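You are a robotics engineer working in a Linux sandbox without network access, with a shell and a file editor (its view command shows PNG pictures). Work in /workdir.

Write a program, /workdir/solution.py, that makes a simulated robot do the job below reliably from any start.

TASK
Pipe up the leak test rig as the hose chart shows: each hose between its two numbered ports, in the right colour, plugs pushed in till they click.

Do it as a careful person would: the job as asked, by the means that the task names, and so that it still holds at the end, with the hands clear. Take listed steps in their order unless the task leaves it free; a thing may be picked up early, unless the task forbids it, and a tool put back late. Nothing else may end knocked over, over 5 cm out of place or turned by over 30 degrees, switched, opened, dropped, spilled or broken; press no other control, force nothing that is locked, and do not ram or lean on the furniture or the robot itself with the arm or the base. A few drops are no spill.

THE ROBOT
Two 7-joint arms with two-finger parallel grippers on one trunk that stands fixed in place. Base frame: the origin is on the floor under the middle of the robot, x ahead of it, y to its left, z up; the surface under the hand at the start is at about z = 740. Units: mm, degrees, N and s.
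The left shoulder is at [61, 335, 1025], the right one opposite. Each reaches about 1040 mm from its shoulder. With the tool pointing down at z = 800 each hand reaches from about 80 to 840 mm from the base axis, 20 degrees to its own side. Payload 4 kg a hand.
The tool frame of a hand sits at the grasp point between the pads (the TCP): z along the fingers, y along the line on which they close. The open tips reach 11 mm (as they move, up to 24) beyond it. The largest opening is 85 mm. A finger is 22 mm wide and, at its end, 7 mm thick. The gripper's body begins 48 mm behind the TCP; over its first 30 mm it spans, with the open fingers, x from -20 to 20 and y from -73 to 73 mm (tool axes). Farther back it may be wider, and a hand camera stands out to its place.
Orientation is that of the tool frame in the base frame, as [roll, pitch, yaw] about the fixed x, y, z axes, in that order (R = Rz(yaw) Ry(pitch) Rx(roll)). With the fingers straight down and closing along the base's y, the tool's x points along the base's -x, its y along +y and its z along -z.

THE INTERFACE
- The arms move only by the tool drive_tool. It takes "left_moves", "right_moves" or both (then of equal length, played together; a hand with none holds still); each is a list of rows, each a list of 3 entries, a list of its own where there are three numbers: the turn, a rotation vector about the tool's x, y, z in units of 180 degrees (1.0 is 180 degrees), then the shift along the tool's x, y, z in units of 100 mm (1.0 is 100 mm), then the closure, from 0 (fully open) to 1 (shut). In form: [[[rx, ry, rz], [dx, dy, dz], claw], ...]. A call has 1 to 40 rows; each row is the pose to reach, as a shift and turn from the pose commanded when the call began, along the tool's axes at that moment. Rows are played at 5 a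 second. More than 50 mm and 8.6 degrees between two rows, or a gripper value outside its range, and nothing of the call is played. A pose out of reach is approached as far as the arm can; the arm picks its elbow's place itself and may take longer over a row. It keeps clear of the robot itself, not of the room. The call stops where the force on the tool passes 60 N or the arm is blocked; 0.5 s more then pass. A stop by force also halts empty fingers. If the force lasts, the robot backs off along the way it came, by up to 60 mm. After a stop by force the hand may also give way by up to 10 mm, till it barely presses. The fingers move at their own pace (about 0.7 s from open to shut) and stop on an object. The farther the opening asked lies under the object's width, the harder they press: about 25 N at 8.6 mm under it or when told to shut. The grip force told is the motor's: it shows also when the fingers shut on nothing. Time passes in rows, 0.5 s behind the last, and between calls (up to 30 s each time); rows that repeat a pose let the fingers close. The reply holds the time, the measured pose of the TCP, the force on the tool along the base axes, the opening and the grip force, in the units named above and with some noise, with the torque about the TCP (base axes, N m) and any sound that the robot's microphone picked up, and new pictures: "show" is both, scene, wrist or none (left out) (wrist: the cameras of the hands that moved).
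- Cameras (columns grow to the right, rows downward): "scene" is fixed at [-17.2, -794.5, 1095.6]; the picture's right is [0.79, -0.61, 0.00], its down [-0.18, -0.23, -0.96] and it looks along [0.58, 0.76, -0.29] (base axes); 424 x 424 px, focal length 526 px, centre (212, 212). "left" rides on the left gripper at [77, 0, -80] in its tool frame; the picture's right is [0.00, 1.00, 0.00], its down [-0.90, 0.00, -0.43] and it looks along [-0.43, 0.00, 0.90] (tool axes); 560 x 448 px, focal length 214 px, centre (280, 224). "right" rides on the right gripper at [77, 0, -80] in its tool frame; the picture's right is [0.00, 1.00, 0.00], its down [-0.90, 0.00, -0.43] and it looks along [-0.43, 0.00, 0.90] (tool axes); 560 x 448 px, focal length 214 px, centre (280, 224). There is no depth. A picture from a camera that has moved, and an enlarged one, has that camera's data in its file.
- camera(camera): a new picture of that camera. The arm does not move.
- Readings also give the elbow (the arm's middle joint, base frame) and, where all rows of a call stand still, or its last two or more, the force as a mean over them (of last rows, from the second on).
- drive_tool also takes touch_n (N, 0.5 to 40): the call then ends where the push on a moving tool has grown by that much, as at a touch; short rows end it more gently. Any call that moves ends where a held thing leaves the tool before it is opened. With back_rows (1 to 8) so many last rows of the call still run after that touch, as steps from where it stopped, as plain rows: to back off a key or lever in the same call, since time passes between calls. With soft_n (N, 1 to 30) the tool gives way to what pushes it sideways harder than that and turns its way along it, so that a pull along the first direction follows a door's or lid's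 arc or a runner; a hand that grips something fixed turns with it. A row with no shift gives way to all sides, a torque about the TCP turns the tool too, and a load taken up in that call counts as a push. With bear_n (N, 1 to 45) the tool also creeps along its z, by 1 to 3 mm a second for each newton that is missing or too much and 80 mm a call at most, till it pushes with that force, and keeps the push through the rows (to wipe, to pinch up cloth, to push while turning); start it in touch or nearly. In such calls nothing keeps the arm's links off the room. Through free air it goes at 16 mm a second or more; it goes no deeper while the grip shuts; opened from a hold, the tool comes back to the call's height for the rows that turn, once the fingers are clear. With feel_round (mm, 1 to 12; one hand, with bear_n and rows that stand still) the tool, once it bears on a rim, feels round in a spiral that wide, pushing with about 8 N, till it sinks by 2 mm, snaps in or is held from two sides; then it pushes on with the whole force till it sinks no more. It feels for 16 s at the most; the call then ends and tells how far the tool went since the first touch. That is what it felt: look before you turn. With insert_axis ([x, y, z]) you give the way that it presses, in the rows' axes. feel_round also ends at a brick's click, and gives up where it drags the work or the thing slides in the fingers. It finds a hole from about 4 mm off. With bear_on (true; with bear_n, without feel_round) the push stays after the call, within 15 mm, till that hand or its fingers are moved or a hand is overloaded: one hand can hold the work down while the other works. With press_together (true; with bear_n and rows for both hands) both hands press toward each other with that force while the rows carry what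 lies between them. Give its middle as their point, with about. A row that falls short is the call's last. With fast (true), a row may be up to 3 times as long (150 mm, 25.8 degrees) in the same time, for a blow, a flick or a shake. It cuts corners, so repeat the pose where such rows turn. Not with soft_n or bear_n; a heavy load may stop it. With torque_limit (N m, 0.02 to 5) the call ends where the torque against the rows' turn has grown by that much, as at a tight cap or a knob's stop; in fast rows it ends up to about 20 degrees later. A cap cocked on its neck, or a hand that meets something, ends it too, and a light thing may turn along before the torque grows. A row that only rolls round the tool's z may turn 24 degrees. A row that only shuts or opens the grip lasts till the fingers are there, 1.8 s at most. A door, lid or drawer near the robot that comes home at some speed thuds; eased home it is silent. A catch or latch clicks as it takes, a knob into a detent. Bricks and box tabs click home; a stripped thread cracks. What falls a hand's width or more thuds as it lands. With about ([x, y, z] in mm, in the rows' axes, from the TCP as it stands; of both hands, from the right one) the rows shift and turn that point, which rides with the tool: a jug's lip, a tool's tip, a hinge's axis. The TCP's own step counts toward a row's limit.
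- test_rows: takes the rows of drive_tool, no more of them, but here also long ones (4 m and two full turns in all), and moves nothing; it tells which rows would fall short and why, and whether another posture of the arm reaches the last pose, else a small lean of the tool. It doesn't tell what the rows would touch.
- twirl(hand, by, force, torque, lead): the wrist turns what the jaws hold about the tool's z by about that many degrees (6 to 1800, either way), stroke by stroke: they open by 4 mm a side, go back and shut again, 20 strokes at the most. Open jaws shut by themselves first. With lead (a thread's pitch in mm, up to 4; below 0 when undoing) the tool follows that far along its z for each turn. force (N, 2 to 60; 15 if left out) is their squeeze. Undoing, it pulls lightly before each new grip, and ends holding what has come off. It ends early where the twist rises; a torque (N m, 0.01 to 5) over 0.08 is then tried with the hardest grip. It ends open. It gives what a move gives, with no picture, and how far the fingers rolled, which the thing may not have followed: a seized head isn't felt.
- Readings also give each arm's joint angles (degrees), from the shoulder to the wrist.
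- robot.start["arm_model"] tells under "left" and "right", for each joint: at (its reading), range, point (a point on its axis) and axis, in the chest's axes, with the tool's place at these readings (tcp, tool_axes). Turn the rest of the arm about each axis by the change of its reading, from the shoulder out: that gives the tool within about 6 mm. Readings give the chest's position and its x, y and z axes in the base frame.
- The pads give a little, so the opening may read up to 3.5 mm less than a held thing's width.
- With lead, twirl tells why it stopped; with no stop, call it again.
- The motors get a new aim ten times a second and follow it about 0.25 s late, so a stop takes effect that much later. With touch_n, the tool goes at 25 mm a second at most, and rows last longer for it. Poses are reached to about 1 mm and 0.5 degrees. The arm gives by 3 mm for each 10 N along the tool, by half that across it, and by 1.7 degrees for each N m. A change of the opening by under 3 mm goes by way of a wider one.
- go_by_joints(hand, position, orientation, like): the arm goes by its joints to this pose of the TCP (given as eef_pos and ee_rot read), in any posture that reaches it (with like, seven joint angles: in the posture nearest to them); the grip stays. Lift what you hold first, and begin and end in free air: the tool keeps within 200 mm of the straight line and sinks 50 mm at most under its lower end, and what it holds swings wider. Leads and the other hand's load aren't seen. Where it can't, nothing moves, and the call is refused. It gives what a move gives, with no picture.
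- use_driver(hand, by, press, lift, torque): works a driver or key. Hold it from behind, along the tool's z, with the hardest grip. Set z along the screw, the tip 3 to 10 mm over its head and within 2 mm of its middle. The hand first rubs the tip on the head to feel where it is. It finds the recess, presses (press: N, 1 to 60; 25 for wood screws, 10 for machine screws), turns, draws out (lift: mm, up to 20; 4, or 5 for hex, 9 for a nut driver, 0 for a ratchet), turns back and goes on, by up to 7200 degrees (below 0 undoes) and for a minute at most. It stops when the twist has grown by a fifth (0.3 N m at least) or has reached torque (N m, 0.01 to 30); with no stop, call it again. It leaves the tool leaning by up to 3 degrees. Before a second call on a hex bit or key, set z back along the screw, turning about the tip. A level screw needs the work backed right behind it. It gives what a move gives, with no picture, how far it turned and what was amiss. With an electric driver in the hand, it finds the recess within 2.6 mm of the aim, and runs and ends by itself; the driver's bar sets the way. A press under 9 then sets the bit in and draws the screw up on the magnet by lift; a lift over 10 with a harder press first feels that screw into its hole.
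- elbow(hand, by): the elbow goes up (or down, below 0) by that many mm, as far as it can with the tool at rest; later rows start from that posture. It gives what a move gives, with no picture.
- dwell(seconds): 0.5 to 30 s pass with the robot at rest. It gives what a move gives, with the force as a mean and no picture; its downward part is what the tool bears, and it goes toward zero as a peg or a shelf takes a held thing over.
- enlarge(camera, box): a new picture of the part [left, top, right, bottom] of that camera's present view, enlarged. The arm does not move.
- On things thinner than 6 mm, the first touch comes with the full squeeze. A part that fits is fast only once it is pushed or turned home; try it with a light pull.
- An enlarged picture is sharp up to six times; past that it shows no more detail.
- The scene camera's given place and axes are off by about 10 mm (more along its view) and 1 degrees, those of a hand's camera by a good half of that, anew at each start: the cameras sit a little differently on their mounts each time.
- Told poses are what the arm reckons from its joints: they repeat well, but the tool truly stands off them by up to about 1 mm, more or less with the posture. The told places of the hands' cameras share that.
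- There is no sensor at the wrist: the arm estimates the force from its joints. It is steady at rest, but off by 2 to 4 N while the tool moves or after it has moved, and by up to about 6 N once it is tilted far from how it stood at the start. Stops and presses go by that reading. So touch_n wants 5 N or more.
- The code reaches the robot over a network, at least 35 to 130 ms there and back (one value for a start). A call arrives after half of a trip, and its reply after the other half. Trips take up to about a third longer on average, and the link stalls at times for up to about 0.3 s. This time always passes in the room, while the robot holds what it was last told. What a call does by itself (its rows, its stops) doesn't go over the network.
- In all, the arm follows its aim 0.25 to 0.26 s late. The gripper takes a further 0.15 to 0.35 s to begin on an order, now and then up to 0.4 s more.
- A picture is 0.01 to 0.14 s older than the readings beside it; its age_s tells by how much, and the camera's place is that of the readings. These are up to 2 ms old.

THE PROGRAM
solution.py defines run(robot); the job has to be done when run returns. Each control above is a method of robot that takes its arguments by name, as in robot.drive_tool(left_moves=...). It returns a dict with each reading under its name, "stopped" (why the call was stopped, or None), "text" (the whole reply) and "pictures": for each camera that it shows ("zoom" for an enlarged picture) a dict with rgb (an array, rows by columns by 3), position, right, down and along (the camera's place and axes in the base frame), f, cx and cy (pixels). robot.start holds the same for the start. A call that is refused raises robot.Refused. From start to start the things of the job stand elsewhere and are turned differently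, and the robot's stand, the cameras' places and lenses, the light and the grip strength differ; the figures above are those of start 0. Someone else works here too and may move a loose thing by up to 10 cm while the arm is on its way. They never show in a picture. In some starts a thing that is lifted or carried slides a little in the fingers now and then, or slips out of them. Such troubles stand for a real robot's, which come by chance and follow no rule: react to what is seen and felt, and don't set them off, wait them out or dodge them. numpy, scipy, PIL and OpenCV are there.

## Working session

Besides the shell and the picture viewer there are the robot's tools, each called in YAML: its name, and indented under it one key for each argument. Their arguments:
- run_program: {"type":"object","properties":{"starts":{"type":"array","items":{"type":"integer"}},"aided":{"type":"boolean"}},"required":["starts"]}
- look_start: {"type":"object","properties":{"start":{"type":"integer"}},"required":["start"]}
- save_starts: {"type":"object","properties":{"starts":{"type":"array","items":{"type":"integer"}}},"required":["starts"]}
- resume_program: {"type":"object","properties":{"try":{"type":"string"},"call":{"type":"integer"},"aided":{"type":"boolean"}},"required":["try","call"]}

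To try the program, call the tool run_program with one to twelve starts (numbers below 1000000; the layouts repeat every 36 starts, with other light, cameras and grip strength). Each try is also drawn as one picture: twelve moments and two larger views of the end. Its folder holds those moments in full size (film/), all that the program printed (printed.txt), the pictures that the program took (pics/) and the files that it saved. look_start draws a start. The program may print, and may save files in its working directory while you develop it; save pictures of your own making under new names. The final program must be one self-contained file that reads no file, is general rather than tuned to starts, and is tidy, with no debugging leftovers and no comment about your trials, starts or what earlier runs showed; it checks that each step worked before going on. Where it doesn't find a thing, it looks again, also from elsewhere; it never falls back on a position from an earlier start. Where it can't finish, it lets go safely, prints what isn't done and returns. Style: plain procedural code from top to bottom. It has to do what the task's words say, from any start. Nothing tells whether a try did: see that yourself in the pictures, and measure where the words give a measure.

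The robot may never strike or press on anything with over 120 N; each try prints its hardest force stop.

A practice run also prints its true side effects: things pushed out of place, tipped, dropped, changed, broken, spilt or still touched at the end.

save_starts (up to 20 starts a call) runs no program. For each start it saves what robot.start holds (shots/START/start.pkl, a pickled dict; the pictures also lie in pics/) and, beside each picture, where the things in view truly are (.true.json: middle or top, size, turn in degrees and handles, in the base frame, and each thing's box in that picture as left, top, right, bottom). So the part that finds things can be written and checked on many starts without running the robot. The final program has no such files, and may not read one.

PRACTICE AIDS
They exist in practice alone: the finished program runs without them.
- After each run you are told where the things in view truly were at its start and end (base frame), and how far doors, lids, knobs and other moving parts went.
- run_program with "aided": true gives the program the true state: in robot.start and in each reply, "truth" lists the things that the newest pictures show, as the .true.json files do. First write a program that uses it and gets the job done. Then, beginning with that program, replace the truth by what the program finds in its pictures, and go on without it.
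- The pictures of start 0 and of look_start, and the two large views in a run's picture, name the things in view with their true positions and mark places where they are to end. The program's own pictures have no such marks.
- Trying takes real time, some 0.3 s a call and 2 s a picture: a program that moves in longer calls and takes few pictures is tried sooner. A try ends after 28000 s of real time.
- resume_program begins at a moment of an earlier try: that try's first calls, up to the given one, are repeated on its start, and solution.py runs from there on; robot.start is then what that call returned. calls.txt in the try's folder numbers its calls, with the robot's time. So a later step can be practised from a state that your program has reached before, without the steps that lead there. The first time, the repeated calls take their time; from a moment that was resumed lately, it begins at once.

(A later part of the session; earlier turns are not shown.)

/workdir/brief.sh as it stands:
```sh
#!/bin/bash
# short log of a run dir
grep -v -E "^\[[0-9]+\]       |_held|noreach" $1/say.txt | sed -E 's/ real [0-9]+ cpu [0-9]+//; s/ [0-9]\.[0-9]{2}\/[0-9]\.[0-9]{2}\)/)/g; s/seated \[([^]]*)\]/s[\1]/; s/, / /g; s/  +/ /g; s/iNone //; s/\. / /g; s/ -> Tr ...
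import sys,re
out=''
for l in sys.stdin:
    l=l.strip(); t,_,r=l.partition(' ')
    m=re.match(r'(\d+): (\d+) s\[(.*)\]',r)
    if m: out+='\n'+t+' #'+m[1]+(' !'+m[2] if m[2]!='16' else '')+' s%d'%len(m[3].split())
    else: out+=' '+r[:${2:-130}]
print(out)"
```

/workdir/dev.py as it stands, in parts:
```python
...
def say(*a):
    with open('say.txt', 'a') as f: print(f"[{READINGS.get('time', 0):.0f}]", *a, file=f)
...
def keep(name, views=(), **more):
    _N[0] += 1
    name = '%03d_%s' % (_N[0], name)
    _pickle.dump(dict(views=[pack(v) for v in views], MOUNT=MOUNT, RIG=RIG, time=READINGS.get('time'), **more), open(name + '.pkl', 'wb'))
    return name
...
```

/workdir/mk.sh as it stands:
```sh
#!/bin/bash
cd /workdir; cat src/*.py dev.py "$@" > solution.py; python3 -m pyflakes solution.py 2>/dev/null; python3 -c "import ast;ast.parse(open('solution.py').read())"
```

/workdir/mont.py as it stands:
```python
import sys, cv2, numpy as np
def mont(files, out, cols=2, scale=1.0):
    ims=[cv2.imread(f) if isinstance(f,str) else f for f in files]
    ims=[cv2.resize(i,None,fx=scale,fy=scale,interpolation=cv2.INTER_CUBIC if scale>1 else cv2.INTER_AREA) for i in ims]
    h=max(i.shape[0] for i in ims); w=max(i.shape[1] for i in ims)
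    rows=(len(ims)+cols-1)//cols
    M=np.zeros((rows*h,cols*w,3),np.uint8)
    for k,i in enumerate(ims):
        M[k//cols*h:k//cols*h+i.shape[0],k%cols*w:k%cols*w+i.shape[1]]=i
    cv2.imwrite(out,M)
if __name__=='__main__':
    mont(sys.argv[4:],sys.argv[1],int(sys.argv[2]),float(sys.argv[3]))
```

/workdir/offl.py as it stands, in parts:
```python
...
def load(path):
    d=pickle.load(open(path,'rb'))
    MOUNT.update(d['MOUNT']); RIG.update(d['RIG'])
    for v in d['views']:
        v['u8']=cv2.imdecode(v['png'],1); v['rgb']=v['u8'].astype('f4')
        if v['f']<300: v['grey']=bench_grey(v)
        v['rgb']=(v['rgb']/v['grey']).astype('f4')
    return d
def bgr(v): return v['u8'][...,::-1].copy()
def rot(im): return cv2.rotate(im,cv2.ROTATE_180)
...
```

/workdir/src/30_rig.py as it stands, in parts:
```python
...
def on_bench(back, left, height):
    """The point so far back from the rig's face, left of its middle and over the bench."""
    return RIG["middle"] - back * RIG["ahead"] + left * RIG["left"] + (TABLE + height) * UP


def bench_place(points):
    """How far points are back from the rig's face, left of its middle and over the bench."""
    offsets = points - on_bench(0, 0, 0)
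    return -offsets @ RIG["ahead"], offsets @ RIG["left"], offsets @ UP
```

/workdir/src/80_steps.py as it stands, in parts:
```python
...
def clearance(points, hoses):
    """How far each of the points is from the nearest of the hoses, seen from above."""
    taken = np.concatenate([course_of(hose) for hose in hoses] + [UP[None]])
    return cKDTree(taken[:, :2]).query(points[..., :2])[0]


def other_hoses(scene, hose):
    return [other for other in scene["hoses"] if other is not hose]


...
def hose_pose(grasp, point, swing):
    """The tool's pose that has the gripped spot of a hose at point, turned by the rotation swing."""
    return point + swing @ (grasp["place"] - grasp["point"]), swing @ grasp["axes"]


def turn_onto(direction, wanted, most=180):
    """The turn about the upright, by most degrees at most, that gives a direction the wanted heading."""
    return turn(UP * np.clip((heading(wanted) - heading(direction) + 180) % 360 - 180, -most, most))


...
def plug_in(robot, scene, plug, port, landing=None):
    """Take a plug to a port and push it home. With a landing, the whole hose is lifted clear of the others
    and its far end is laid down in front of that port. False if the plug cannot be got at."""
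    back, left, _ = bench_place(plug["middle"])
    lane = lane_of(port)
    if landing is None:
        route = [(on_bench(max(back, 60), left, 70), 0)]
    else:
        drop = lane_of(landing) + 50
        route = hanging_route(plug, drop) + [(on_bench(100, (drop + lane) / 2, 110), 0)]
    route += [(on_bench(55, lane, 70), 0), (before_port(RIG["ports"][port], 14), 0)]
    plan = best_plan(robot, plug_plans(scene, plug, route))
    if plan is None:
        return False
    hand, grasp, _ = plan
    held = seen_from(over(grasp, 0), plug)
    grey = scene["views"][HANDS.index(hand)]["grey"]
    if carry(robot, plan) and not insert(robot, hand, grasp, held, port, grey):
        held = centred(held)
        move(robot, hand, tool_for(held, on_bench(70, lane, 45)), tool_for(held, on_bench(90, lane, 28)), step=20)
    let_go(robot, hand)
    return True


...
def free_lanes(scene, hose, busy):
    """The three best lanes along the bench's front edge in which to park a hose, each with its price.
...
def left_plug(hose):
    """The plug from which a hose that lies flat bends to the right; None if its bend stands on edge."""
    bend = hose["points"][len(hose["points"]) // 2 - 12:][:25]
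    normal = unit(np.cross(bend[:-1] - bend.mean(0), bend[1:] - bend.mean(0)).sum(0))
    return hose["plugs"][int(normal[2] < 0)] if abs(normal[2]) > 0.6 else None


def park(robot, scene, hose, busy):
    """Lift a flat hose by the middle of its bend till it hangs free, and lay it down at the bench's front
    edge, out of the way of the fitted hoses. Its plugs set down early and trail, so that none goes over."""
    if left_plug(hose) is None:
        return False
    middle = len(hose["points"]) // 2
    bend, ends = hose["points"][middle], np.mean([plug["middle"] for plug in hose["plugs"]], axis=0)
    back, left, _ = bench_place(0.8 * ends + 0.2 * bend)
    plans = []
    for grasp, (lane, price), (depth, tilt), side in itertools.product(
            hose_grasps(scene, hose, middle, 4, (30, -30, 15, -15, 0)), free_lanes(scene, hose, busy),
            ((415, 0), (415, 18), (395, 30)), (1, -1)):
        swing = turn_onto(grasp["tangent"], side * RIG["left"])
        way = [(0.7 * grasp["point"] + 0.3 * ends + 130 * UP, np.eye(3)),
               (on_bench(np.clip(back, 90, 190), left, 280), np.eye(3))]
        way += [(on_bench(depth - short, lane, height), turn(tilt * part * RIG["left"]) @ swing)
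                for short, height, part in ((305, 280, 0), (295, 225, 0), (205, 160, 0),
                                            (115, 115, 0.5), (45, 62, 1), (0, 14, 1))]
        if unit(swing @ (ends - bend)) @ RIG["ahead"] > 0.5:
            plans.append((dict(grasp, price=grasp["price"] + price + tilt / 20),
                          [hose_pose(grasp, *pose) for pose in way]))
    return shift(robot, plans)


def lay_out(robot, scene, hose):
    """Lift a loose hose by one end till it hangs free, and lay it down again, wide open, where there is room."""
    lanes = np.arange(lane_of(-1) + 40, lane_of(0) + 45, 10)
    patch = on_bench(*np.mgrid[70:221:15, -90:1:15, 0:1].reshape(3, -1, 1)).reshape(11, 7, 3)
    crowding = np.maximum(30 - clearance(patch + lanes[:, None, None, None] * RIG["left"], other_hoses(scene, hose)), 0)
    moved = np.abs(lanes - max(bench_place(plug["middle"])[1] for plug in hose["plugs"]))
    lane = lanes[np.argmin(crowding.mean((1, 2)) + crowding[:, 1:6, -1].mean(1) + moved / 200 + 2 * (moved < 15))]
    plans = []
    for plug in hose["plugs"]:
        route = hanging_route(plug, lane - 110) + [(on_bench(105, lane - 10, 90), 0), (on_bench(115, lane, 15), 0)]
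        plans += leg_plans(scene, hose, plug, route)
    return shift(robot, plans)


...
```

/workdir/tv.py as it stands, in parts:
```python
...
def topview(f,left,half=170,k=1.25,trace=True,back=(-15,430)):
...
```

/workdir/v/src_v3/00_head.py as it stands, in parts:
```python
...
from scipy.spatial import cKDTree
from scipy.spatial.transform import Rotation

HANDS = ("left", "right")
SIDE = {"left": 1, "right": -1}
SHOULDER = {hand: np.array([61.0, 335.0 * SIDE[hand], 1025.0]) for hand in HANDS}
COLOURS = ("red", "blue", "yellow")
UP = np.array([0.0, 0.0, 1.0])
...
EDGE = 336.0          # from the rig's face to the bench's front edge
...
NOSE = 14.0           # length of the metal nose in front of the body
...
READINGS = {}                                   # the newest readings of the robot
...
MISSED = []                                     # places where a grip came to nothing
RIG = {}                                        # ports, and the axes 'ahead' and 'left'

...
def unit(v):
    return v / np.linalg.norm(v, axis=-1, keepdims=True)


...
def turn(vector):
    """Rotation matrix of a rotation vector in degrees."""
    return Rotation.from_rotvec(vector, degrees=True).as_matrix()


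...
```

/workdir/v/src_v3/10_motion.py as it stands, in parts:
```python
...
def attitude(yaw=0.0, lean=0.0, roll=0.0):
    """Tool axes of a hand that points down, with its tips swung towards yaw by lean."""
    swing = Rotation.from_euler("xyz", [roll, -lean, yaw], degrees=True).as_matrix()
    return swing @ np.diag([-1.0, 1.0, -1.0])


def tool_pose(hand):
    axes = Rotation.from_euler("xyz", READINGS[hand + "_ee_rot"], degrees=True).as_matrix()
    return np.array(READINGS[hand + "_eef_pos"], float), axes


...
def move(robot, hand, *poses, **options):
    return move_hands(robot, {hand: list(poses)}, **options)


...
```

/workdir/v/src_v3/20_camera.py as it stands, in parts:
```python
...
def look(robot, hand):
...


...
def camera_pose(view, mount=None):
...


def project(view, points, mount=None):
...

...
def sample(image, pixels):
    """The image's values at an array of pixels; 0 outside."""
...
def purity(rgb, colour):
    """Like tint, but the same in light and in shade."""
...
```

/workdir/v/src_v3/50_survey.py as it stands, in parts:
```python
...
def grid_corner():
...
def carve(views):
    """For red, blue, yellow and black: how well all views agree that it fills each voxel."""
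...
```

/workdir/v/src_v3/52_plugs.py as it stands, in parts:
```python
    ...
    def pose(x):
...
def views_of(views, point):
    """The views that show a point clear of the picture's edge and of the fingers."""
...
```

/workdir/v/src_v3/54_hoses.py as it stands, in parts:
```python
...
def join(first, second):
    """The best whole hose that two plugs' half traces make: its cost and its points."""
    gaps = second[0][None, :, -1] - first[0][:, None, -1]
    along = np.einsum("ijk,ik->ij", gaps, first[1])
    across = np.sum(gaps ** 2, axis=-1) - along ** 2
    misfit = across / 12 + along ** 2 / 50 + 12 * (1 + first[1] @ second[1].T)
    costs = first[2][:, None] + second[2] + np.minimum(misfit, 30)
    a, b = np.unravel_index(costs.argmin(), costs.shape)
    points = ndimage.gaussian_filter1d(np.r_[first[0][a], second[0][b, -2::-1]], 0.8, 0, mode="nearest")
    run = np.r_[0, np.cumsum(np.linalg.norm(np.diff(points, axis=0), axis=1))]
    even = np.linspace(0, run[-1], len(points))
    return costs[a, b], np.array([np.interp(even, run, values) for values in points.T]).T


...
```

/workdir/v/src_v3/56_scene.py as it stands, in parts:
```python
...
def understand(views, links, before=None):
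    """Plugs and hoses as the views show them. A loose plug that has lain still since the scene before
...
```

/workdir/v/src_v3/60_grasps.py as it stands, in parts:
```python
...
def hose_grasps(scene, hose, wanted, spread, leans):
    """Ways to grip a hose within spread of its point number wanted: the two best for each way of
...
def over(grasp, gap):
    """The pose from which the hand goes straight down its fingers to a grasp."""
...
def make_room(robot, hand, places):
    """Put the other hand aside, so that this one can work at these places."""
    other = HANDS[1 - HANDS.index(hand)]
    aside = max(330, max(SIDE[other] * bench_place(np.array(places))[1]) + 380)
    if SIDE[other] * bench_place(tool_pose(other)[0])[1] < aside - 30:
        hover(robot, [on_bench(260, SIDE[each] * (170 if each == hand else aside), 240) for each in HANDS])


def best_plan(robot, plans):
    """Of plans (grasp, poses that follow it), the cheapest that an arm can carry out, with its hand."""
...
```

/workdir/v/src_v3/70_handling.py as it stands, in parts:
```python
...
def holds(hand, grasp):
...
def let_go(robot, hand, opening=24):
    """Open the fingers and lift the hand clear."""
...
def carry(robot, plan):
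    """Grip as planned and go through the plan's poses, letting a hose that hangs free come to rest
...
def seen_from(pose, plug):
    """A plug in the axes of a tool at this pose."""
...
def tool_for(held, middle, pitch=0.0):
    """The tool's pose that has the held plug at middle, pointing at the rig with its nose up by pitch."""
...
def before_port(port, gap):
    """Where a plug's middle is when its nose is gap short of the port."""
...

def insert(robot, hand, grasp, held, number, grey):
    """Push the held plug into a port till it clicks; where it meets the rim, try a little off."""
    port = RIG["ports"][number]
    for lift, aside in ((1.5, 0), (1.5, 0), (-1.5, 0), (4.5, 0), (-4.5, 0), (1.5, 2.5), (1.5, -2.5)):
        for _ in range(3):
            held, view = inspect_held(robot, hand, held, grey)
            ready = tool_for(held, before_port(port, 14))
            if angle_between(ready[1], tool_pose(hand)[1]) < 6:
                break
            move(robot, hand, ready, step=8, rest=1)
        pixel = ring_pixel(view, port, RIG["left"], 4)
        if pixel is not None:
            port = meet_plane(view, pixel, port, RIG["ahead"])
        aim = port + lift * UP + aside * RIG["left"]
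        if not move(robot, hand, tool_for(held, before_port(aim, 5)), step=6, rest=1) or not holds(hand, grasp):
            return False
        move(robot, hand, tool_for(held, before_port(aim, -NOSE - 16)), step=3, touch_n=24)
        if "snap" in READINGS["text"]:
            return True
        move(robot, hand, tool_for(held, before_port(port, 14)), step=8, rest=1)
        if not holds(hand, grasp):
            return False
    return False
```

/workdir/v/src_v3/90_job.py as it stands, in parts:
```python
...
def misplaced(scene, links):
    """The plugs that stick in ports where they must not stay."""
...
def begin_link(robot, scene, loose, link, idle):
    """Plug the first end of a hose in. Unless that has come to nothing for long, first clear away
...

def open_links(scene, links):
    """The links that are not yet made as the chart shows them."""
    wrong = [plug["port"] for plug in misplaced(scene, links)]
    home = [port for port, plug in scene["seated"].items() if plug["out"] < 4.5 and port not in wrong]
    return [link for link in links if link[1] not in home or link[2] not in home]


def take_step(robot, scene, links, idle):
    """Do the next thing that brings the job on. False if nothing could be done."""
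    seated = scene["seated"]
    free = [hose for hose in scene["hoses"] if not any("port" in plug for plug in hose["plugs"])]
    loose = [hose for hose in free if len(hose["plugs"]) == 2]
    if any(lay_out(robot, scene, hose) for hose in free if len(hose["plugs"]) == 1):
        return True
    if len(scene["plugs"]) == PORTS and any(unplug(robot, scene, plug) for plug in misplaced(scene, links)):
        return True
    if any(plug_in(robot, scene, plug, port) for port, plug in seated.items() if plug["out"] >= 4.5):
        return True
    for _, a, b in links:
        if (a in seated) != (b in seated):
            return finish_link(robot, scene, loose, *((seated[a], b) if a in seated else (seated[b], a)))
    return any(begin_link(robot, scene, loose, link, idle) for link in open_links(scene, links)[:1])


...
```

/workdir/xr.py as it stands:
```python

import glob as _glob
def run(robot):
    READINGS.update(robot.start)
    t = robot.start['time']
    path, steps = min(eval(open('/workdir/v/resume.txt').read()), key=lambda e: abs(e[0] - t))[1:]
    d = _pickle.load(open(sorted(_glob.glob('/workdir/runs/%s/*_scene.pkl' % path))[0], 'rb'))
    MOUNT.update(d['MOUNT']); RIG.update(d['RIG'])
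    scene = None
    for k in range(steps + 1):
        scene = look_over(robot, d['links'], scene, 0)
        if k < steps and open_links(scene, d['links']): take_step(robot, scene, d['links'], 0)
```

```bash
cd /workdir; python3 - <<'EOF'
import re
def sub(f,a,b):
    s=open(f).read(); assert s.count(a)==1,(f,a,s.count(a)); open(f,'w').write(s.replace(a,b))
s=open('src/80_steps.py').read()
a=s.index('def park('); b=s.index('def lay_out(')
s=s[:a]+'''def plugs_trail(robot, hand, scene, hose):
    """Whether the hand that is laying a hose down sees both its plugs lie well inside the bench's edge."""
    view = look(robot, hand)
    back, left, _ = np.mgrid[70:225:2, -150:150:2, 0:1]
    spots = on_bench(back, left + bench_place(tool_pose(hand)[0])[1], 10)
    others = [{"points": np.zeros((0, 3)), "plugs": other["plugs"]} for other in other_hoses(scene, hose)
              if other["colour"] == hose["colour"]]
    shown = purity(sample(view["rgb"], project(view, spots)), hose["colour"]) > 0.2
    bodies = ndimage.binary_opening(shown & (clearance(spots, others) > 12), np.ones((5, 5)))
    areas = 4 * np.bincount(ndimage.label(bodies)[0].ravel())[1:]
    return np.sum(areas > 250) + np.sum(areas > 900) >= 2


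def park(robot, scene, hose, busy):
    """Lift a flat hose by its bend till it hangs free, and lay it down at the bench's front edge, out of the
    way of the fitted hoses. Its plugs set down early and trail; where they do not, it is left short of the edge."""
    if left_plug(hose) is None:
        return False
    points, middle = hose["points"], len(hose["points"]) // 2
    legs = sum(points[middle + 18 * way] - points[middle + 8 * way] for way in (1, -1))
    swing = turn_onto(legs, RIG["ahead"])
    ends = np.mean([plug["middle"] for plug in hose["plugs"]], axis=0)
    back, left, _ = bench_place(0.8 * ends + 0.2 * points[middle])
    plans = []
    for grasp, (lane, price), (depth, tilt) in itertools.product(
            hose_grasps(scene, hose, middle, 4, (30, -30, 15, -15, 0)), free_lanes(scene, hose, busy),
            ((415, 0), (415, 18), (395, 30))):
        way = [(0.7 * grasp["point"] + 0.3 * ends + 130 * UP, np.eye(3)),
               (on_bench(np.clip(back, 90, 190), left, 280), np.eye(3))]
        way += [(on_bench(depth - short, lane, height), turn(tilt * (height < 100) * RIG["left"]) @ swing)
                for short, height in ((305, 280), (295, 225), (205, 160), (120, 118), (45, 62), (0, 14))]
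        plans.append((dict(grasp, price=grasp["price"] + price + tilt / 20), [hose_pose(grasp, *pose) for pose in way]))
    plan = best_plan(robot, plans)
    if plan is None:
        return False
    hand, grasp, poses = plan
    if carry(robot, (hand, grasp, poses[:-2])):
        inboard = [poses[-4], (poses[-3][0] + 25 * RIG["ahead"] - 104 * UP, poses[-3][1])]
        move(robot, hand, *(poses[-2:] if plugs_trail(robot, hand, scene, hose) else inboard), step=24, rest=1, ease=True)
    let_go(robot, hand, 17)
    return True


'''+s[b:]
open('src/80_steps.py','w').write(s)
sub('src/00_head.py','''RIG = {} ''','''CLICKED = set()                                 # the ports whose plugs were heard to click
RIG = {} ''')
sub('src/70_handling.py','''        move(robot, hand, tool_for(held, before_port(aim, -NOSE - 16)), step=3, touch_n=24)
        if "snap" in READINGS["text"]:
            return True
''','''        if push(robot, hand, tool_for(held, before_port(aim, -NOSE - 16))):
            CLICKED.add(number)
            return True
''')
sub('src/70_handling.py','''def insert(robot''','''def push(robot, hand, pose):
    """Push towards a pose till the force stops the hand, and ease off. True if a click was heard."""
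    move(robot, hand, pose, step=3, touch_n=24)
    clicked = "snap" in READINGS["text"]
    if not READINGS["stopped"]:
        place, axes = tool_pose(hand)
        move(robot, hand, (2 * place - pose[0], axes))
    return clicked or "snap" in READINGS["text"]


def insert(robot''')
sub('src/54_hoses.py','''    costs = first[2][:, None] + second[2] + np.minimum(misfit, 30)
''','''    shared = sum(cdist(first[0][:, k], second[0][:, max(k - 3, 0):k + 4].reshape(-1, 3))
                 .reshape(len(along), -1, 7).min(2) < 5 for k in (14, 20, 26))
    costs = first[2][:, None] + second[2] + np.minimum(misfit, 30) + 4 * shared
''')
sub('src/00_head.py','''from scipy.spatial.transform''','''from scipy.spatial.distance import cdist
from scipy.spatial.transform''')
EOF
cat > t10.py <<'EOF'
from tv import *
import tv
ims=[]
for a in sys.argv[1:]:
    r,s,n,left=a.split(':'); f=f'runs/{int(r):03d}_start{s}/{int(n):03d}_scene.pkl'
    d=load(f); t=time.time(); sc=understand(d['views'],d['links']); print(a,time.time()-t,[round(h['margin']) for h in sc['hoses']],[round(h['margin']) for h in d['scene']['hoses']])
    ims.append(topview(f,float(left),130))
    d['scene']=sc; old=tv.load; tv.load=lambda f:d
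    ims.append(topview(f,float(left),130)); tv.load=old
mont(ims,'v/m.png',4,1.0)
EOF
python3 t10.py 21:12:1:280 21:12:5:280
```

```text
21:12:1:280 6.107393741607666 [51, 50, 50, 35, 37, 35, 47, 47] [51, 50, 50, 45, 47, 45, 47, 47]
21:12:5:280 6.130966663360596 [51, 50, 50, 41, 40, 40, 46, 46] [51, 50, 50, 50, 49, 49, 46, 46]
```

View /workdir/v/m.png

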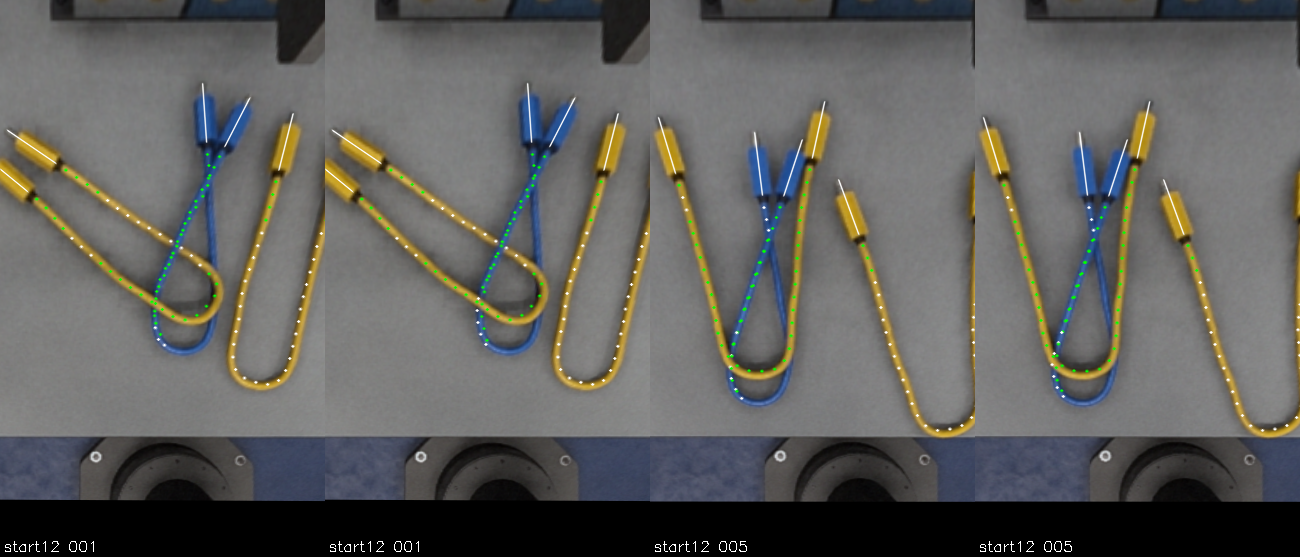

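```bash
cd /workdir; cat > t11.py <<'EOF'
from tv import *
d=load('runs/021_start12/005_scene.pkl'); V=carve(d['views'])
ims=[]
c0=bench_place(grid_corner())
sl=(slice(60,220),slice(int((200+500)/2),int((400+500)/2)))
for c in ('blue','yellow'):
    ims.append(cv2.resize(rot((V[c][sl].max(2)*255).astype('u1')),None,fx=3,fy=3,interpolation=0)[...,None].repeat(3,2))
for v in views_of(d['views'],on_bench(220,300,3))[:6]:
    b,l=np.mgrid[36:356:1/1.5,400:200:-1/1.5]
    im=sample(v['rgb'],project(v,on_bench(b[...,None],l[...,None],3)))
    ims.append(np.clip(im[...,::-1]*125,0,255).astype('u1'))
    print(v['grey'], bench_place(camera_pose(v)[0]))
mont(ims,'v/m.png',4,1.0)
EOF
python3 t11.py
```

```text
[135.5 125.5 119.5] (np.float64(377.4953749495713), np.float64(317.0488587829663), np.float64(308.6736081866309))
[120.5 111.5 105.5] (np.float64(266.9641376330911), np.float64(317.27892787958825), np.float64(317.6900164896931))
[119.5 110.5 105.5] (np.float64(268.1126536789533), np.float64(86.37210985074232), np.float64(318.50695252354217))
[122.5 113.5 108.5] (np.float64(377.51821151619725), np.float64(87.25271516483468), np.float64(308.76493147221504))
```

View /workdir/v/m.png

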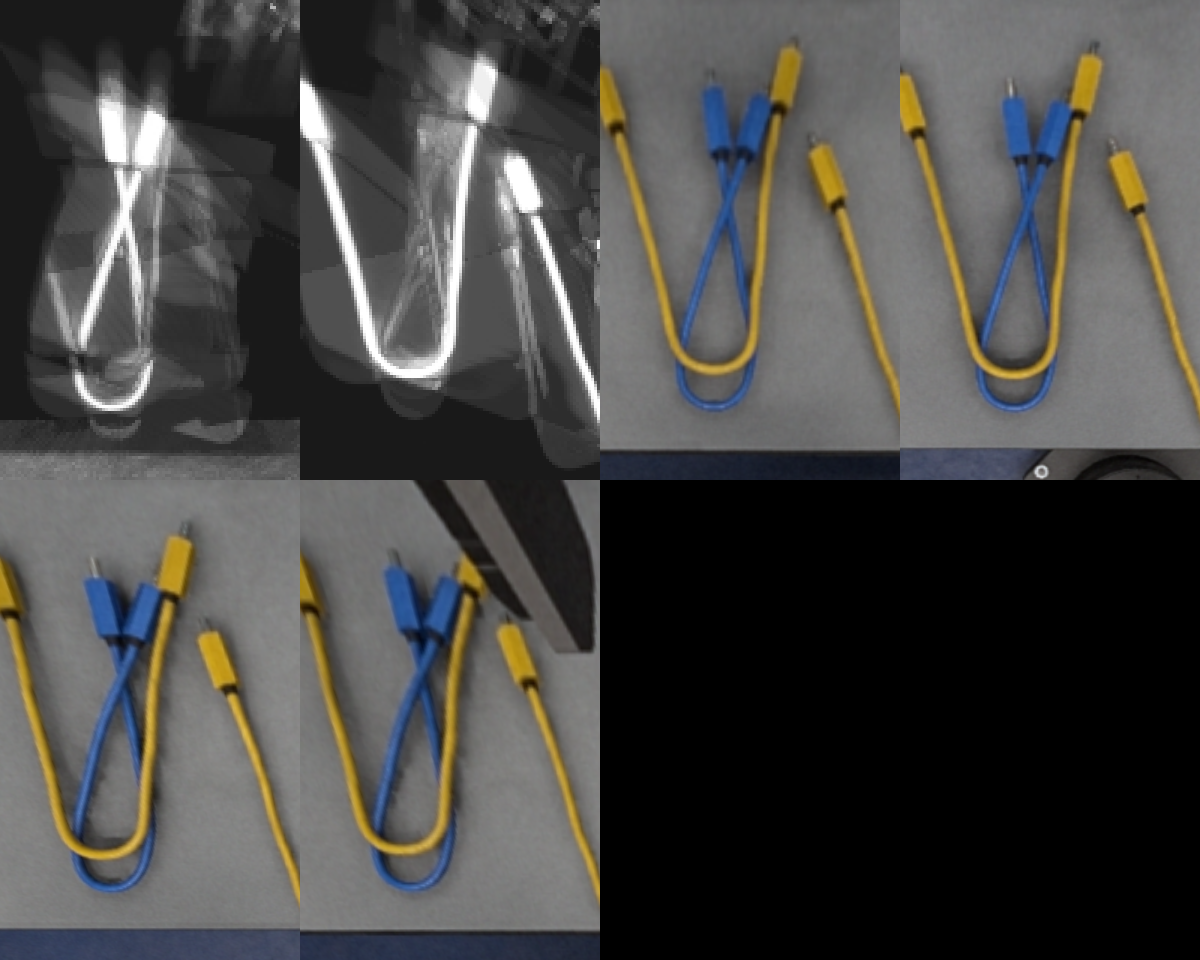

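```bash
cd /workdir; python3 - <<'EOF'
import pickle,glob,numpy as np
from scipy.spatial import cKDTree
n=0
for f in sorted(glob.glob('/workdir/runs/021_start*/*_scene.pkl')+glob.glob('/workdir/runs/012_start*/*_scene.pkl')):
    if 'start13' in f or ('start3/' in f and int(f[-13:-10])>46): continue
    sc=pickle.load(open(f,'rb'))['scene']; n+=1
    for h in sc['hoses']:
        p=h['points']
        if len(h['plugs'])<2: continue
        m=len(p)//2; fold=(cKDTree(p[:m-2]).query(p[m+2:])[0]<4.5).sum()
        L=np.linalg.norm(np.diff(p,axis=0),axis=1).sum()
        d=np.diff(p,axis=0); d/=np.linalg.norm(d,axis=1,keepdims=True); kink=np.degrees(np.arccos(np.clip((d[2:]*d[:-2]).sum(1),-1,1))).max()
        if fold>5 or kink>75 or h['margin']<10: print(f[14:-10],h['colour'][0],'fold',fold,'L%.0f kink%.0f m%.0f'%(L,kink,h['margin']),[q.get('port') for q in h['plugs']],end=' | ')
print(n)
EOF
```

```text
012_start14/003 r fold 0 L344 kink37 m10 [None, None] | 012_start14/003 r fold 0 L344 kink39 m10 [None, None] | 012_start14/008 r fold 0 L343 kink37 m7 [None, None] | 012_start14/008 r fold 0 L343 kink38 m7 [None, None] | 012_start14/012 r fold 0 L344 kink38 m5 [None, None] | 012_start14/012 r fold 0 L344 kink44 m5 [None, None] | 012_start14/013 r fold 0 L341 kink32 m9 [None, None] | 012_start14/013 r fold 0 L343 kink36 m9 [None, None] | 012_start14/017 r fold 0 L344 kink38 m9 [None, None] | 012_start14/017 r fold 0 L345 kink40 m9 [None, None] | 012_start14/019 r fold 0 L342 kink29 m8 [None, None] | 012_start14/019 r fold 2 L342 kink40 m8 [None, None] | 012_start14/021 r fold 0 L344 kink34 m9 [None, None] | 012_start14/021 r fold 0 L343 kink39 m9 [None, None] | 012_start14/022 r fold 0 L341 kink32 m6 [None, None] | 012_start14/022 r fold 0 L342 kink40 m6 [None, None] | 012_start14/023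 r fold 0 L343 kink34 m8 [None, None] | 012_start14/023 r fold 3 L343 kink40 m8 [None, None] | 012_start14/024 r fold 0 L342 kink32 m5 [None, None] | 012_start14/024 r fold 0 L342 kink42 m5 [None, None] | 012_start8/033 b fold 0 L346 kink27 m10 [4, 8] | 012_start8/033 b fold 0 L347 kink39 m8 [5, None] | 012_start8/034 b fold 0 L344 kink44 m10 [5, None] | 021_start10/001 r fold 0 L344 kink37 m10 [None, None] | 021_start10/001 r fold 0 L342 kink37 m10 [None, None] | 021_start10/001 b fold 0 L344 kink34 m3 [None, None] | 021_start10/001 b fold 0 L345 kink37 m3 [None, None] | 021_start10/002 b fold 0 L344 kink36 m0 [None, None] | 021_start10/002 b fold 0 L345 kink35 m0 [None, None] | 021_start10/003 r fold 0 L344 kink36 m6 [None, None] | 021_start10/003 r fold 0 L343 kink35 m6 [None, None] | 021_start10/003 b fold 0 L345 kink36 m2 [None, None] | 021_start10/003 b fold 0 L344 kink42 m2 [None, None] | 021_start10/005 r fold 0 L342 kink33 m8 [None, None] | 021_start10/005 r fold 0 L343 kink34 m8 [None, None] | 021_start10/005 b fold 0 L406 kink134 m25 [None, None] | 021_start10/006 r fold 0 L341 kink32 m8 [None, None] | 021_start10/006 r fold 0 L343 kink42 m8 [None, None] | 021_start10/013 r fold 0 L343 kink31 m10 [None, None] | 021_start10/013 r fold 0 L344 kink36 m10 [None, None] | 021_start10/016 r fold 0 L343 kink38 m8 [None, None] | 021_start10/016 r fold 0 L342 kink38 m8 [None, None] | 021_start10/017 r fold 0 L344 kink38 m9 [None, None] | 021_start10/017 r fold 0 L344 kink34 m9 [None, None] | 021_start10/017 b fold 0 L405 kink130 m25 [None, None] | 021_start10/019 r fold 0 L345 kink38 m10 [None, None] | 021_start10/019 r fold 0 L341 kink31 m10 [None, None] | 021_start10/024 r fold 0 L341 kink32 m9 [None, None] | 021_start10/024 r fold 0 L345 kink37 m9 [None, None] | 021_start10/026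 r fold 0 L345 kink39 m8 [None, None] | 021_start10/026 r fold 0 L341 kink42 m8 [None, None] | 021_start10/028 r fold 0 L343 kink35 m8 [None, None] | 021_start10/028 r fold 0 L343 kink33 m8 [None, None] | 021_start12/001 b fold 26 L326 kink162 m45 [None, None] | 021_start12/002 y fold 0 L341 kink38 m10 [None, None] | 021_start12/003 y fold 0 L501 kink149 m7 [None, None] | 021_start12/004 y fold 0 L501 kink155 m7 [None, None] | 021_start12/005 b fold 21 L326 kink133 m49 [None, None] | 021_start3/010 y fold 0 L324 kink80 m15 [1, None] | 021_start5/037 r fold 15 L374 kink164 m48 [12, 15] | 367
```

```bash
cd /workdir; cp v/src_v3/54_hoses.py src/54_hoses.py; sed -i '/import cdist/d' src/00_head.py; python3 - <<'EOF'
def sub(f,a,b):
    s=open(f).read(); assert s.count(a)==1,(f,a,s.count(a)); open(f,'w').write(s.replace(a,b))
sub('src/80_steps.py','''    """The plug from which a hose that lies flat bends to the right; None if its bend stands on edge."""
    bend = hose["points"][len(hose["points"]) // 2 - 12:][:25]
    normal = unit(np.cross(bend[:-1] - bend.mean(0), bend[1:] - bend.mean(0)).sum(0))
    return hose["plugs"][int(normal[2] < 0)] if abs(normal[2]) > 0.6 else None
''','''    """The plug from which a hose that lies flat bends to the right.
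    None if its bend stands on edge, or if its trace has a kink and is not to be trusted."""
    bend = hose["points"][len(hose["points"]) // 2 - 12:][:25]
    normal = unit(np.cross(bend[:-1] - bend.mean(0), bend[1:] - bend.mean(0)).sum(0))
    ways = unit(np.diff(hose["points"], axis=0))
    smooth = np.sum(ways[2:] * ways[:-2], axis=1).min() > 0.3
    return hose["plugs"][int(normal[2] < 0)] if smooth and abs(normal[2]) > 0.6 else None
''')
sub('src/90_job.py','''def open_links(scene, links):
    """The links that are not yet made as the chart shows them."""
    wrong = [plug["port"] for plug in misplaced(scene, links)]
    home = [port for port, plug in scene["seated"].items() if plug["out"] < 4.5 and port not in wrong]
''','''def is_home(plug):
    return plug["port"] in CLICKED and plug["out"] < 4.5


def open_links(scene, links):
    """The links that are not yet made as the chart shows them."""
    wrong = [plug["port"] for plug in misplaced(scene, links)]
    home = [port for port, plug in scene["seated"].items() if is_home(plug) and port not in wrong]
''')
sub('src/90_job.py','''for port, plug in seated.items() if plug["out"] >= 4.5):''','''for port, plug in seated.items() if not is_home(plug)):''')
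sub('src/90_job.py','''        take_step(robot, scene, links, idle)
''','''        if not take_step(robot, scene, links, idle):
            idle += 1
''')
sub('src/80_steps.py','''    held = seen_from(over(grasp, 0), plug)
    grey =''','''    CLICKED.discard(port)
    held = seen_from(over(grasp, 0), plug)
    grey =''')
EOF
cat >> dev.py <<'EOF'
_plugs_trail = plugs_trail
def plugs_trail(robot, hand, scene, hose):
    global look
    real = look; got = []
    look = lambda r, h: (got.append(real(r, h)), got[0])[1]
    ok = _plugs_trail(robot, hand, scene, hose)
    look = real
    say('  trail', ok, keep('trail', got, scene={k: v for k, v in scene.items() if k != 'views'}, k=[h is hose for h in scene['hoses']].index(True)))
    return ok
EOF
sed -i 's/    scene = None$/    scene = None; CLICKED.update(range(16))/' xr.py
grep -n -E "^[0-9]+ (32[0-9]|53[0-9]|31[0-9]|52[0-9])\." runs/021_start3/calls.txt | grep -v camera | head -40
```

```text
249:249 311.1 s drive_tool
250:250 312.7 s drive_tool
251:251 314.8 s drive_tool
252:252 317.4 s drive_tool
253:253 318.4 s drive_tool
256:256 320.6 s drive_tool
259:259 322.0 s drive_tool
262:262 324.0 s drive_tool
265:265 325.6 s drive_tool
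268:268 327.2 s drive_tool
407:407 521.1 s drive_tool
408:408 521.1 s enlarge
409:409 522.3 s drive_tool
410:410 525.2 s drive_tool
411:411 526.8 s drive_tool
412:412 528.1 s drive_tool
413:413 530.9 s drive_tool
414:414 532.5 s drive_tool
417:417 534.0 s drive_tool
420:420 535.6 s drive_tool
423:423 537.6 s drive_tool
426:426 539.0 s drive_tool
```

```bash
cd /workdir; python3 - <<'EOF'
def sub(f,a,b):
    s=open(f).read(); assert s.count(a)==1,(f,a,s.count(a)); open(f,'w').write(s.replace(a,b))
sub('src/90_job.py','''    return any(begin_link(robot, scene, loose, link, idle) for link in open_links(scene, links)[:1])
''','''    untouched = [link for link in links if link[1] not in seated]
    return bool(untouched) and begin_link(robot, scene, loose, untouched[0], idle)
''')
EOF
echo "[(314.8,'021_start3',2),(528.1,'021_start3',1)]" > v/resume.txt; ./mk.sh xr.py
```

```text
(no output)
```

resume_program:
  try: "021_start3"
  call: 251

```text
start 3: the program ran to its end; ended at 412 s after 85 calls; force stops 0; side effects: none; picture: runs/022_start3/film.png
truly, at the start (base frame, mm): yellow hose middle [437.0, 312.0, 744.0]; yellow hose plug middle [537.0, 366.0, 748.0], turned -73.0 degrees; yellow hose plug middle [551.0, 322.0, 748.0], turned -73.0 degrees; yellow hose middle [485.0, 76.0, 746.0]; yellow hose plug middle [553.0, 169.0, 748.0], turned -47.0 degrees; yellow hose plug middle [587.0, 126.0, 748.0], turned -52.0 degrees; blue hose middle [522.0, 247.0, 744.0]; blue hose plug middle [634.0, 269.0, 748.0], turned -90.0 degrees; blue hose plug middle [633.0, 223.0, 748.0], turned -90.0 degrees; blue hose middle [444.0, 45.0, 748.0]; blue hose plug middle [559.0, 65.0, 748.0], turned -93.0 degrees; blue hose plug middle [551.0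, 1.0, 748.0], turned -100.0 degrees; blue hose middle [522.0, -112.0, 744.0]; blue hose plug middle [634.0, -133.0, 748.0], turned -112.0 degrees; blue hose plug middle [616.0, -176.0, 748.0], turned -112.0 degrees; red hose middle [546.0, -87.0, 751.0]
truly, at the end (base frame, mm): yellow hose middle [570.0, 288.0, 756.0]; yellow hose plug middle [680.0, 332.0, 770.0], turned -90.0 degrees; yellow hose plug middle [680.0, 243.0, 770.0], turned -90.0 degrees; yellow hose middle [570.0, 246.0, 759.0]; yellow hose plug middle [680.0, 290.0, 770.0], turned -90.0 degrees; yellow hose plug middle [680.0, 202.0, 770.0], turned -90.0 degrees; blue hose middle [545.0, 128.0, 754.0]; blue hose plug middle [680.0, 160.0, 770.0], turned -90.0 degrees; blue hose plug middle [576.0, -8.0, 748.0], turned -156.0 degrees; blue hose middle [352.0, 191.0, 743.0]; blue hose plug middle [463.0, 223.0, 748.0], turned -89.0 degrees; blue hose plug middle [464.0, 155.0, 748.0], turned -95.0 degrees; blue hose middle [522.0, -112.0, 744.0]; blue hose plug middle [634.0, -133.0, 748.0], turned -112.0 degrees; blue hose plug middle [616.0, -176.0, 748.0], turned -112.0 degrees; red hose middle [346.0, -13.0, 738.0]
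```

resume_program:
  try: "021_start3"
  call: 412

```text
start 3: the program ran to its end; ended at 585 s after 53 calls; force stops 0; side effects: none; picture: runs/023_start3/film.png
truly, at the start (base frame, mm): yellow hose middle [437.0, 312.0, 744.0]; yellow hose plug middle [537.0, 366.0, 748.0], turned -73.0 degrees; yellow hose plug middle [551.0, 322.0, 748.0], turned -73.0 degrees; yellow hose middle [485.0, 76.0, 746.0]; yellow hose plug middle [553.0, 169.0, 748.0], turned -47.0 degrees; yellow hose plug middle [587.0, 126.0, 748.0], turned -52.0 degrees; blue hose middle [522.0, 247.0, 744.0]; blue hose plug middle [634.0, 269.0, 748.0], turned -90.0 degrees; blue hose plug middle [633.0, 223.0, 748.0], turned -90.0 degrees; blue hose middle [444.0, 45.0, 748.0]; blue hose plug middle [559.0, 65.0, 748.0], turned -93.0 degrees; blue hose plug middle [551.0, 1.0, 748.0], turned -100.0 degrees; blue hose middle [522.0, -112.0, 744.0]; blue hose plug middle [634.0, -133.0, 748.0], turned -112.0 degrees; blue hose plug middle [616.0, -176.0, 748.0], turned -112.0 degrees; red hose middle [546.0, -87.0, 751.0]
truly, at the end (base frame, mm): yellow hose middle [570.0, 288.0, 756.0]; yellow hose plug middle [680.0, 332.0, 770.0], turned -90.0 degrees; yellow hose plug middle [680.0, 243.0, 770.0], turned -90.0 degrees; yellow hose middle [570.0, 246.0, 759.0]; yellow hose plug middle [680.0, 290.0, 770.0], turned -90.0 degrees; yellow hose plug middle [680.0, 202.0, 770.0], turned -90.0 degrees; blue hose middle [577.0, 71.0, 756.0]; blue hose plug middle [680.0, 159.0, 770.0], turned -90.0 degrees; blue hose plug middle [680.0, -18.0, 770.0], turned -91.0 degrees; blue hose middle [548.0, 44.0, 753.0]; blue hose plug middle [680.0, 66.0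, 770.0], turned -90.0 degrees; blue hose plug middle [597.0, -77.0, 748.0], turned -141.0 degrees; blue hose middle [570.0, 68.0, 758.0]; blue hose plug middle [680.0, 112.0, 770.0], turned -90.0 degrees; blue hose plug middle [680.0, 24.0, 770.0], turned -90.0 degrees; red hose middle [350.0, 23.0, 736.0]
```

```bash
cd /workdir; ./brief.sh runs/022_start3 150; ./brief.sh runs/023_start3 150; cat > t12.py <<'EOF'
from tv import *
ims=[]
for f in sys.argv[2:]:
    d=load(f); v=d['views'][0]; sc=d['scene']; hose=sc['hoses'][d['k']]
    back,left,_=np.mgrid[70:225:2,-150:150:2,0:1]
    spots=on_bench(back,left+bench_place(v['tool'][0])[1],10)
    others=[{"points":np.zeros((0,3)),"plugs":o["plugs"]} for o in other_hoses(sc,hose) if o["colour"]==hose["colour"]]
    rgb=sample(v['rgb'],project(v,spots)); shown=purity(rgb,hose['colour'])>0.2
    bodies=ndimage.binary_opening(shown&(clearance(spots,others)>12),np.ones((5,5)))
    lab,n=ndimage.label(bodies); print(f[5:],4*np.bincount(lab.ravel())[1:],[round(70+2*c[0]) for c in ndimage.center_of_mass(bodies,lab,range(1,n+1))])
    im=np.clip(rgb[...,::-1]*125,0,255).astype('u1'); im2=im.copy(); im2[bodies]=(0,255,0)
    ims.append(np.concatenate([cv2.resize(rot(bgr(v)),(300,240),interpolation=cv2.INTER_AREA),cv2.resize(im2[:,::-1],None,fx=2,fy=2,interpolation=0)]))
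if sys.argv[1]!='0': mont(ims,'v/m2.png',int(sys.argv[1]),1.0)
EOF
python3 t12.py 2 runs/02[23]_start3/*trail.pkl; python3 tv.py 2 022:3:3:0 023:3:3:0; python3 mont.py v/m.png 2 1 v/m2.png v/m.png
```

```text
[327] #001 s4 PARK r(69,-18,9 y51 p-1) r(50,-47,10 y14 p8) r [ 212 -110 9.] i30 y69 t30 o20 r5.0 p2.0 w5.6 to [297 -11 138.] trail True 002_trail
[369] #003 s4 PLUG_IN b(233,443,8 y1 p2) -> 5 l [236 443 8.] y1 t17 o26 r17.4 p0.0 w14.0 push S -5.4 F-23 nostop short {'left': ([30.0 158.0 47.0] [10.1 0.0 1.9] 1.3 [-1.8 1.3 -2.6])} []
[412] #005 s5

[542] #001 s8 PLUG_IN b(234,222,8 y1 p0) -> 7 l [237 222 8.] y1 t15 o26 r19.8 p0.0 w14.0 push S -3.8 F4
[585] #003 s9
022_start3/002_trail.pkl [3340  656  776  120] [159, 143, 157, 219]
```

View /workdir/v/m.png

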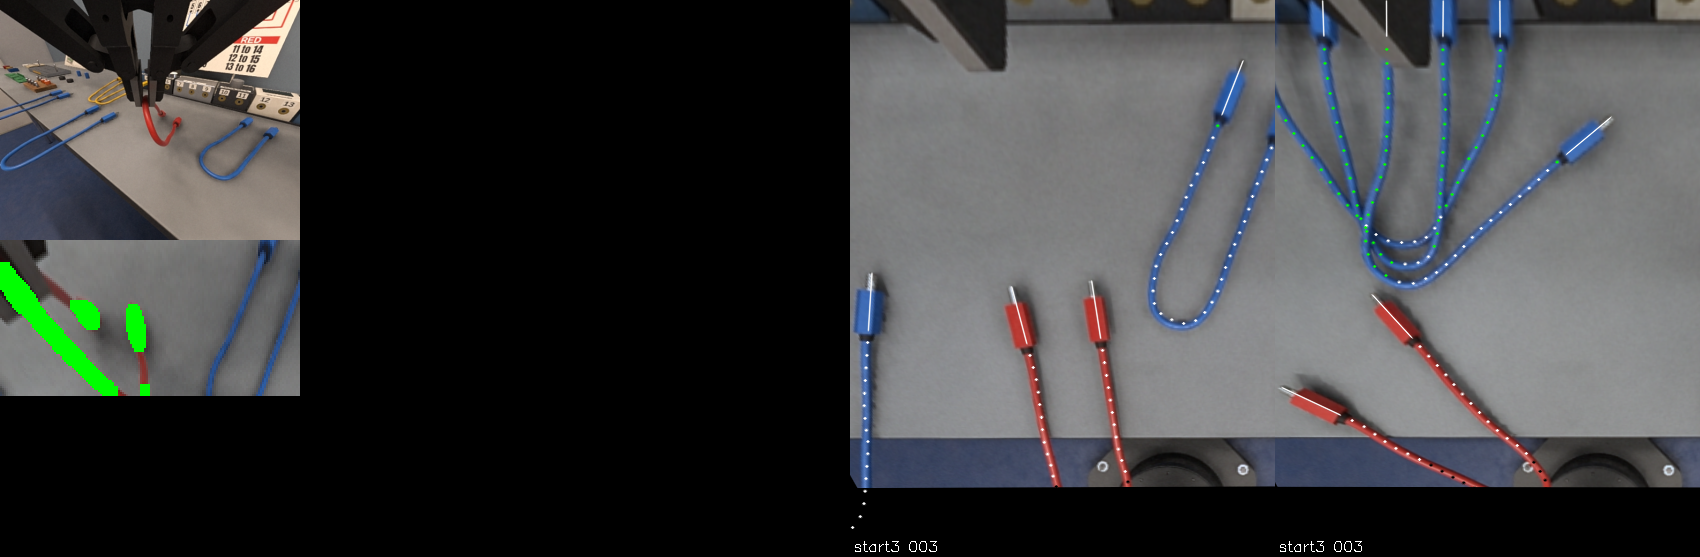

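```bash
cd /workdir; python3 - <<'EOF'
def sub(f,a,b):
    s=open(f).read(); assert s.count(a)==1,(f,a,s.count(a)); open(f,'w').write(s.replace(a,b))
s=open('src/80_steps.py').read()
a=s.index('def plugs_trail('); b=s.index('def park(')
s=s[:a]+'''def plugs_are_inboard(robot, hand, scene, hose):
    """Whether the other hand sees both plugs of the hose that this one holds lie well inside the bench's edge."""
    other, lane = OTHER[hand], bench_place(tool_pose(hand)[0])[1]
    move(robot, other, (on_bench(170, lane + SIDE[other] * 380, 235), attitude(0, 0, -SIDE[other] * 25)), rest=1)
    view = look(robot, other)
    back, left, _ = np.mgrid[120:296:2, -130:130:2, 0:1]
    spots = on_bench(back, lane + left, 8)
    alike = [dict(each, points=UP[None]) for each in other_hoses(scene, hose) if each["colour"] == hose["colour"]]
    shown = purity(sample(view["rgb"], project(view, spots)), hose["colour"]) > 0.3
    bodies = ndimage.binary_opening(shown & (clearance(spots, alike) > 14), np.ones((7, 7)))
    areas = 4 * np.bincount(ndimage.label(bodies)[0].ravel())[1:]
    return np.sum(areas > 250) + np.sum(areas > 1000) >= 2


'''+s[b:]
open('src/80_steps.py','w').write(s)
sub('src/80_steps.py','''    if carry(robot, (hand, grasp, poses[:-2])):
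        inboard = [poses[-4], (poses[-3][0] + 25 * RIG["ahead"] - 104 * UP, poses[-3][1])]
        move(robot, hand, *(poses[-2:] if plugs_trail(robot, hand, scene, hose) else inboard), step=24, rest=1, ease=True)
''','''    carry(robot, plan)
    if holds(hand, grasp) and bench_place(tool_pose(hand)[0])[0] > EDGE - 30 \\
            and not plugs_are_inboard(robot, hand, scene, hose):
        inboard = (poses[-3][0] - 104 * UP, poses[-3][1])
        move(robot, hand, *poses[:1:-1], *poses[3:5], inboard, step=20, rest=1, ease=True)
''')
sub('src/80_steps.py','''turn(tilt * (height < 100) * RIG["left"]) @ swing)
                for short, height in ((305, 280), (295, 225), (205, 160), (120, 118), (45, 62), (0, 14))]''','''turn(tilt * part * RIG["left"]) @ swing)
                for short, height, part in ((305, 280, 0), (295, 225, 0), (205, 160, 0),
                                            (115, 115, 0.5), (45, 62, 1), (0, 14, 1))]''')
sub('src/80_steps.py','poses[-3][0] - 104 * UP','poses[-3][0] - 100 * UP')
sub('src/00_head.py','''SHOULDER =''','''OTHER = {"left": "right", "right": "left"}
SHOULDER =''')
sub('src/60_grasps.py','other = HANDS[1 - HANDS.index(hand)]','other = OTHER[hand]')
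s=open('dev.py').read().replace('plugs_trail','plugs_are_inboard'); open('dev.py','w').write(s)
s=open('t12.py').read().replace('70:225:2,-150:150:2','120:296:2,-130:130:2').replace("left+bench_place(v['tool'][0])[1],10","left+bench_place(v['tool'][0])[1]-SIDE[v['hand']]*380,8").replace('>0.2','>0.3').replace('>12','>14').replace('(5,5)','(7,7)').replace('70+2*c','120+2*c').replace('(300,240)','(260,208)').replace('im2[bodies]=(0,255,0)','im2[bodies&~ndimage.binary_erosion(bodies)]=(0,255,0)')
open('t12.py','w').write(s)
EOF
sed -n '/^def park/,/^def lay_out/p' src/80_steps.py
```

```text
def park(robot, scene, hose, busy):
    """Lift a flat hose by its bend till it hangs free, and lay it down at the bench's front edge, out of the
    way of the fitted hoses. Its plugs set down early and trail; where they do not, it is left short of the edge."""
    if left_plug(hose) is None:
        return False
    points, middle = hose["points"], len(hose["points"]) // 2
    legs = sum(points[middle + 18 * way] - points[middle + 8 * way] for way in (1, -1))
    swing = turn_onto(legs, RIG["ahead"])
    ends = np.mean([plug["middle"] for plug in hose["plugs"]], axis=0)
    back, left, _ = bench_place(0.8 * ends + 0.2 * points[middle])
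    plans = []
    for grasp, (lane, price), (depth, tilt) in itertools.product(
            hose_grasps(scene, hose, middle, 4, (30, -30, 15, -15, 0)), free_lanes(scene, hose, busy),
            ((415, 0), (415, 18), (395, 30))):
        way = [(0.7 * grasp["point"] + 0.3 * ends + 130 * UP, np.eye(3)),
               (on_bench(np.clip(back, 90, 190), left, 280), np.eye(3))]
        way += [(on_bench(depth - short, lane, height), turn(tilt * part * RIG["left"]) @ swing)
                for short, height, part in ((305, 280, 0), (295, 225, 0), (205, 160, 0),
                                            (115, 115, 0.5), (45, 62, 1), (0, 14, 1))]
        plans.append((dict(grasp, price=grasp["price"] + price + tilt / 20), [hose_pose(grasp, *pose) for pose in way]))
    plan = best_plan(robot, plans)
    if plan is None:
        return False
    hand, grasp, poses = plan
    carry(robot, plan)
    if holds(hand, grasp) and bench_place(tool_pose(hand)[0])[0] > EDGE - 30 \
            and not plugs_are_inboard(robot, hand, scene, hose):
        inboard = (poses[-3][0] - 100 * UP, poses[-3][1])
        move(robot, hand, *poses[:1:-1], *poses[3:5], inboard, step=20, rest=1, ease=True)
    let_go(robot, hand, 17)
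    return True


def lay_out(robot, scene, hose):
```

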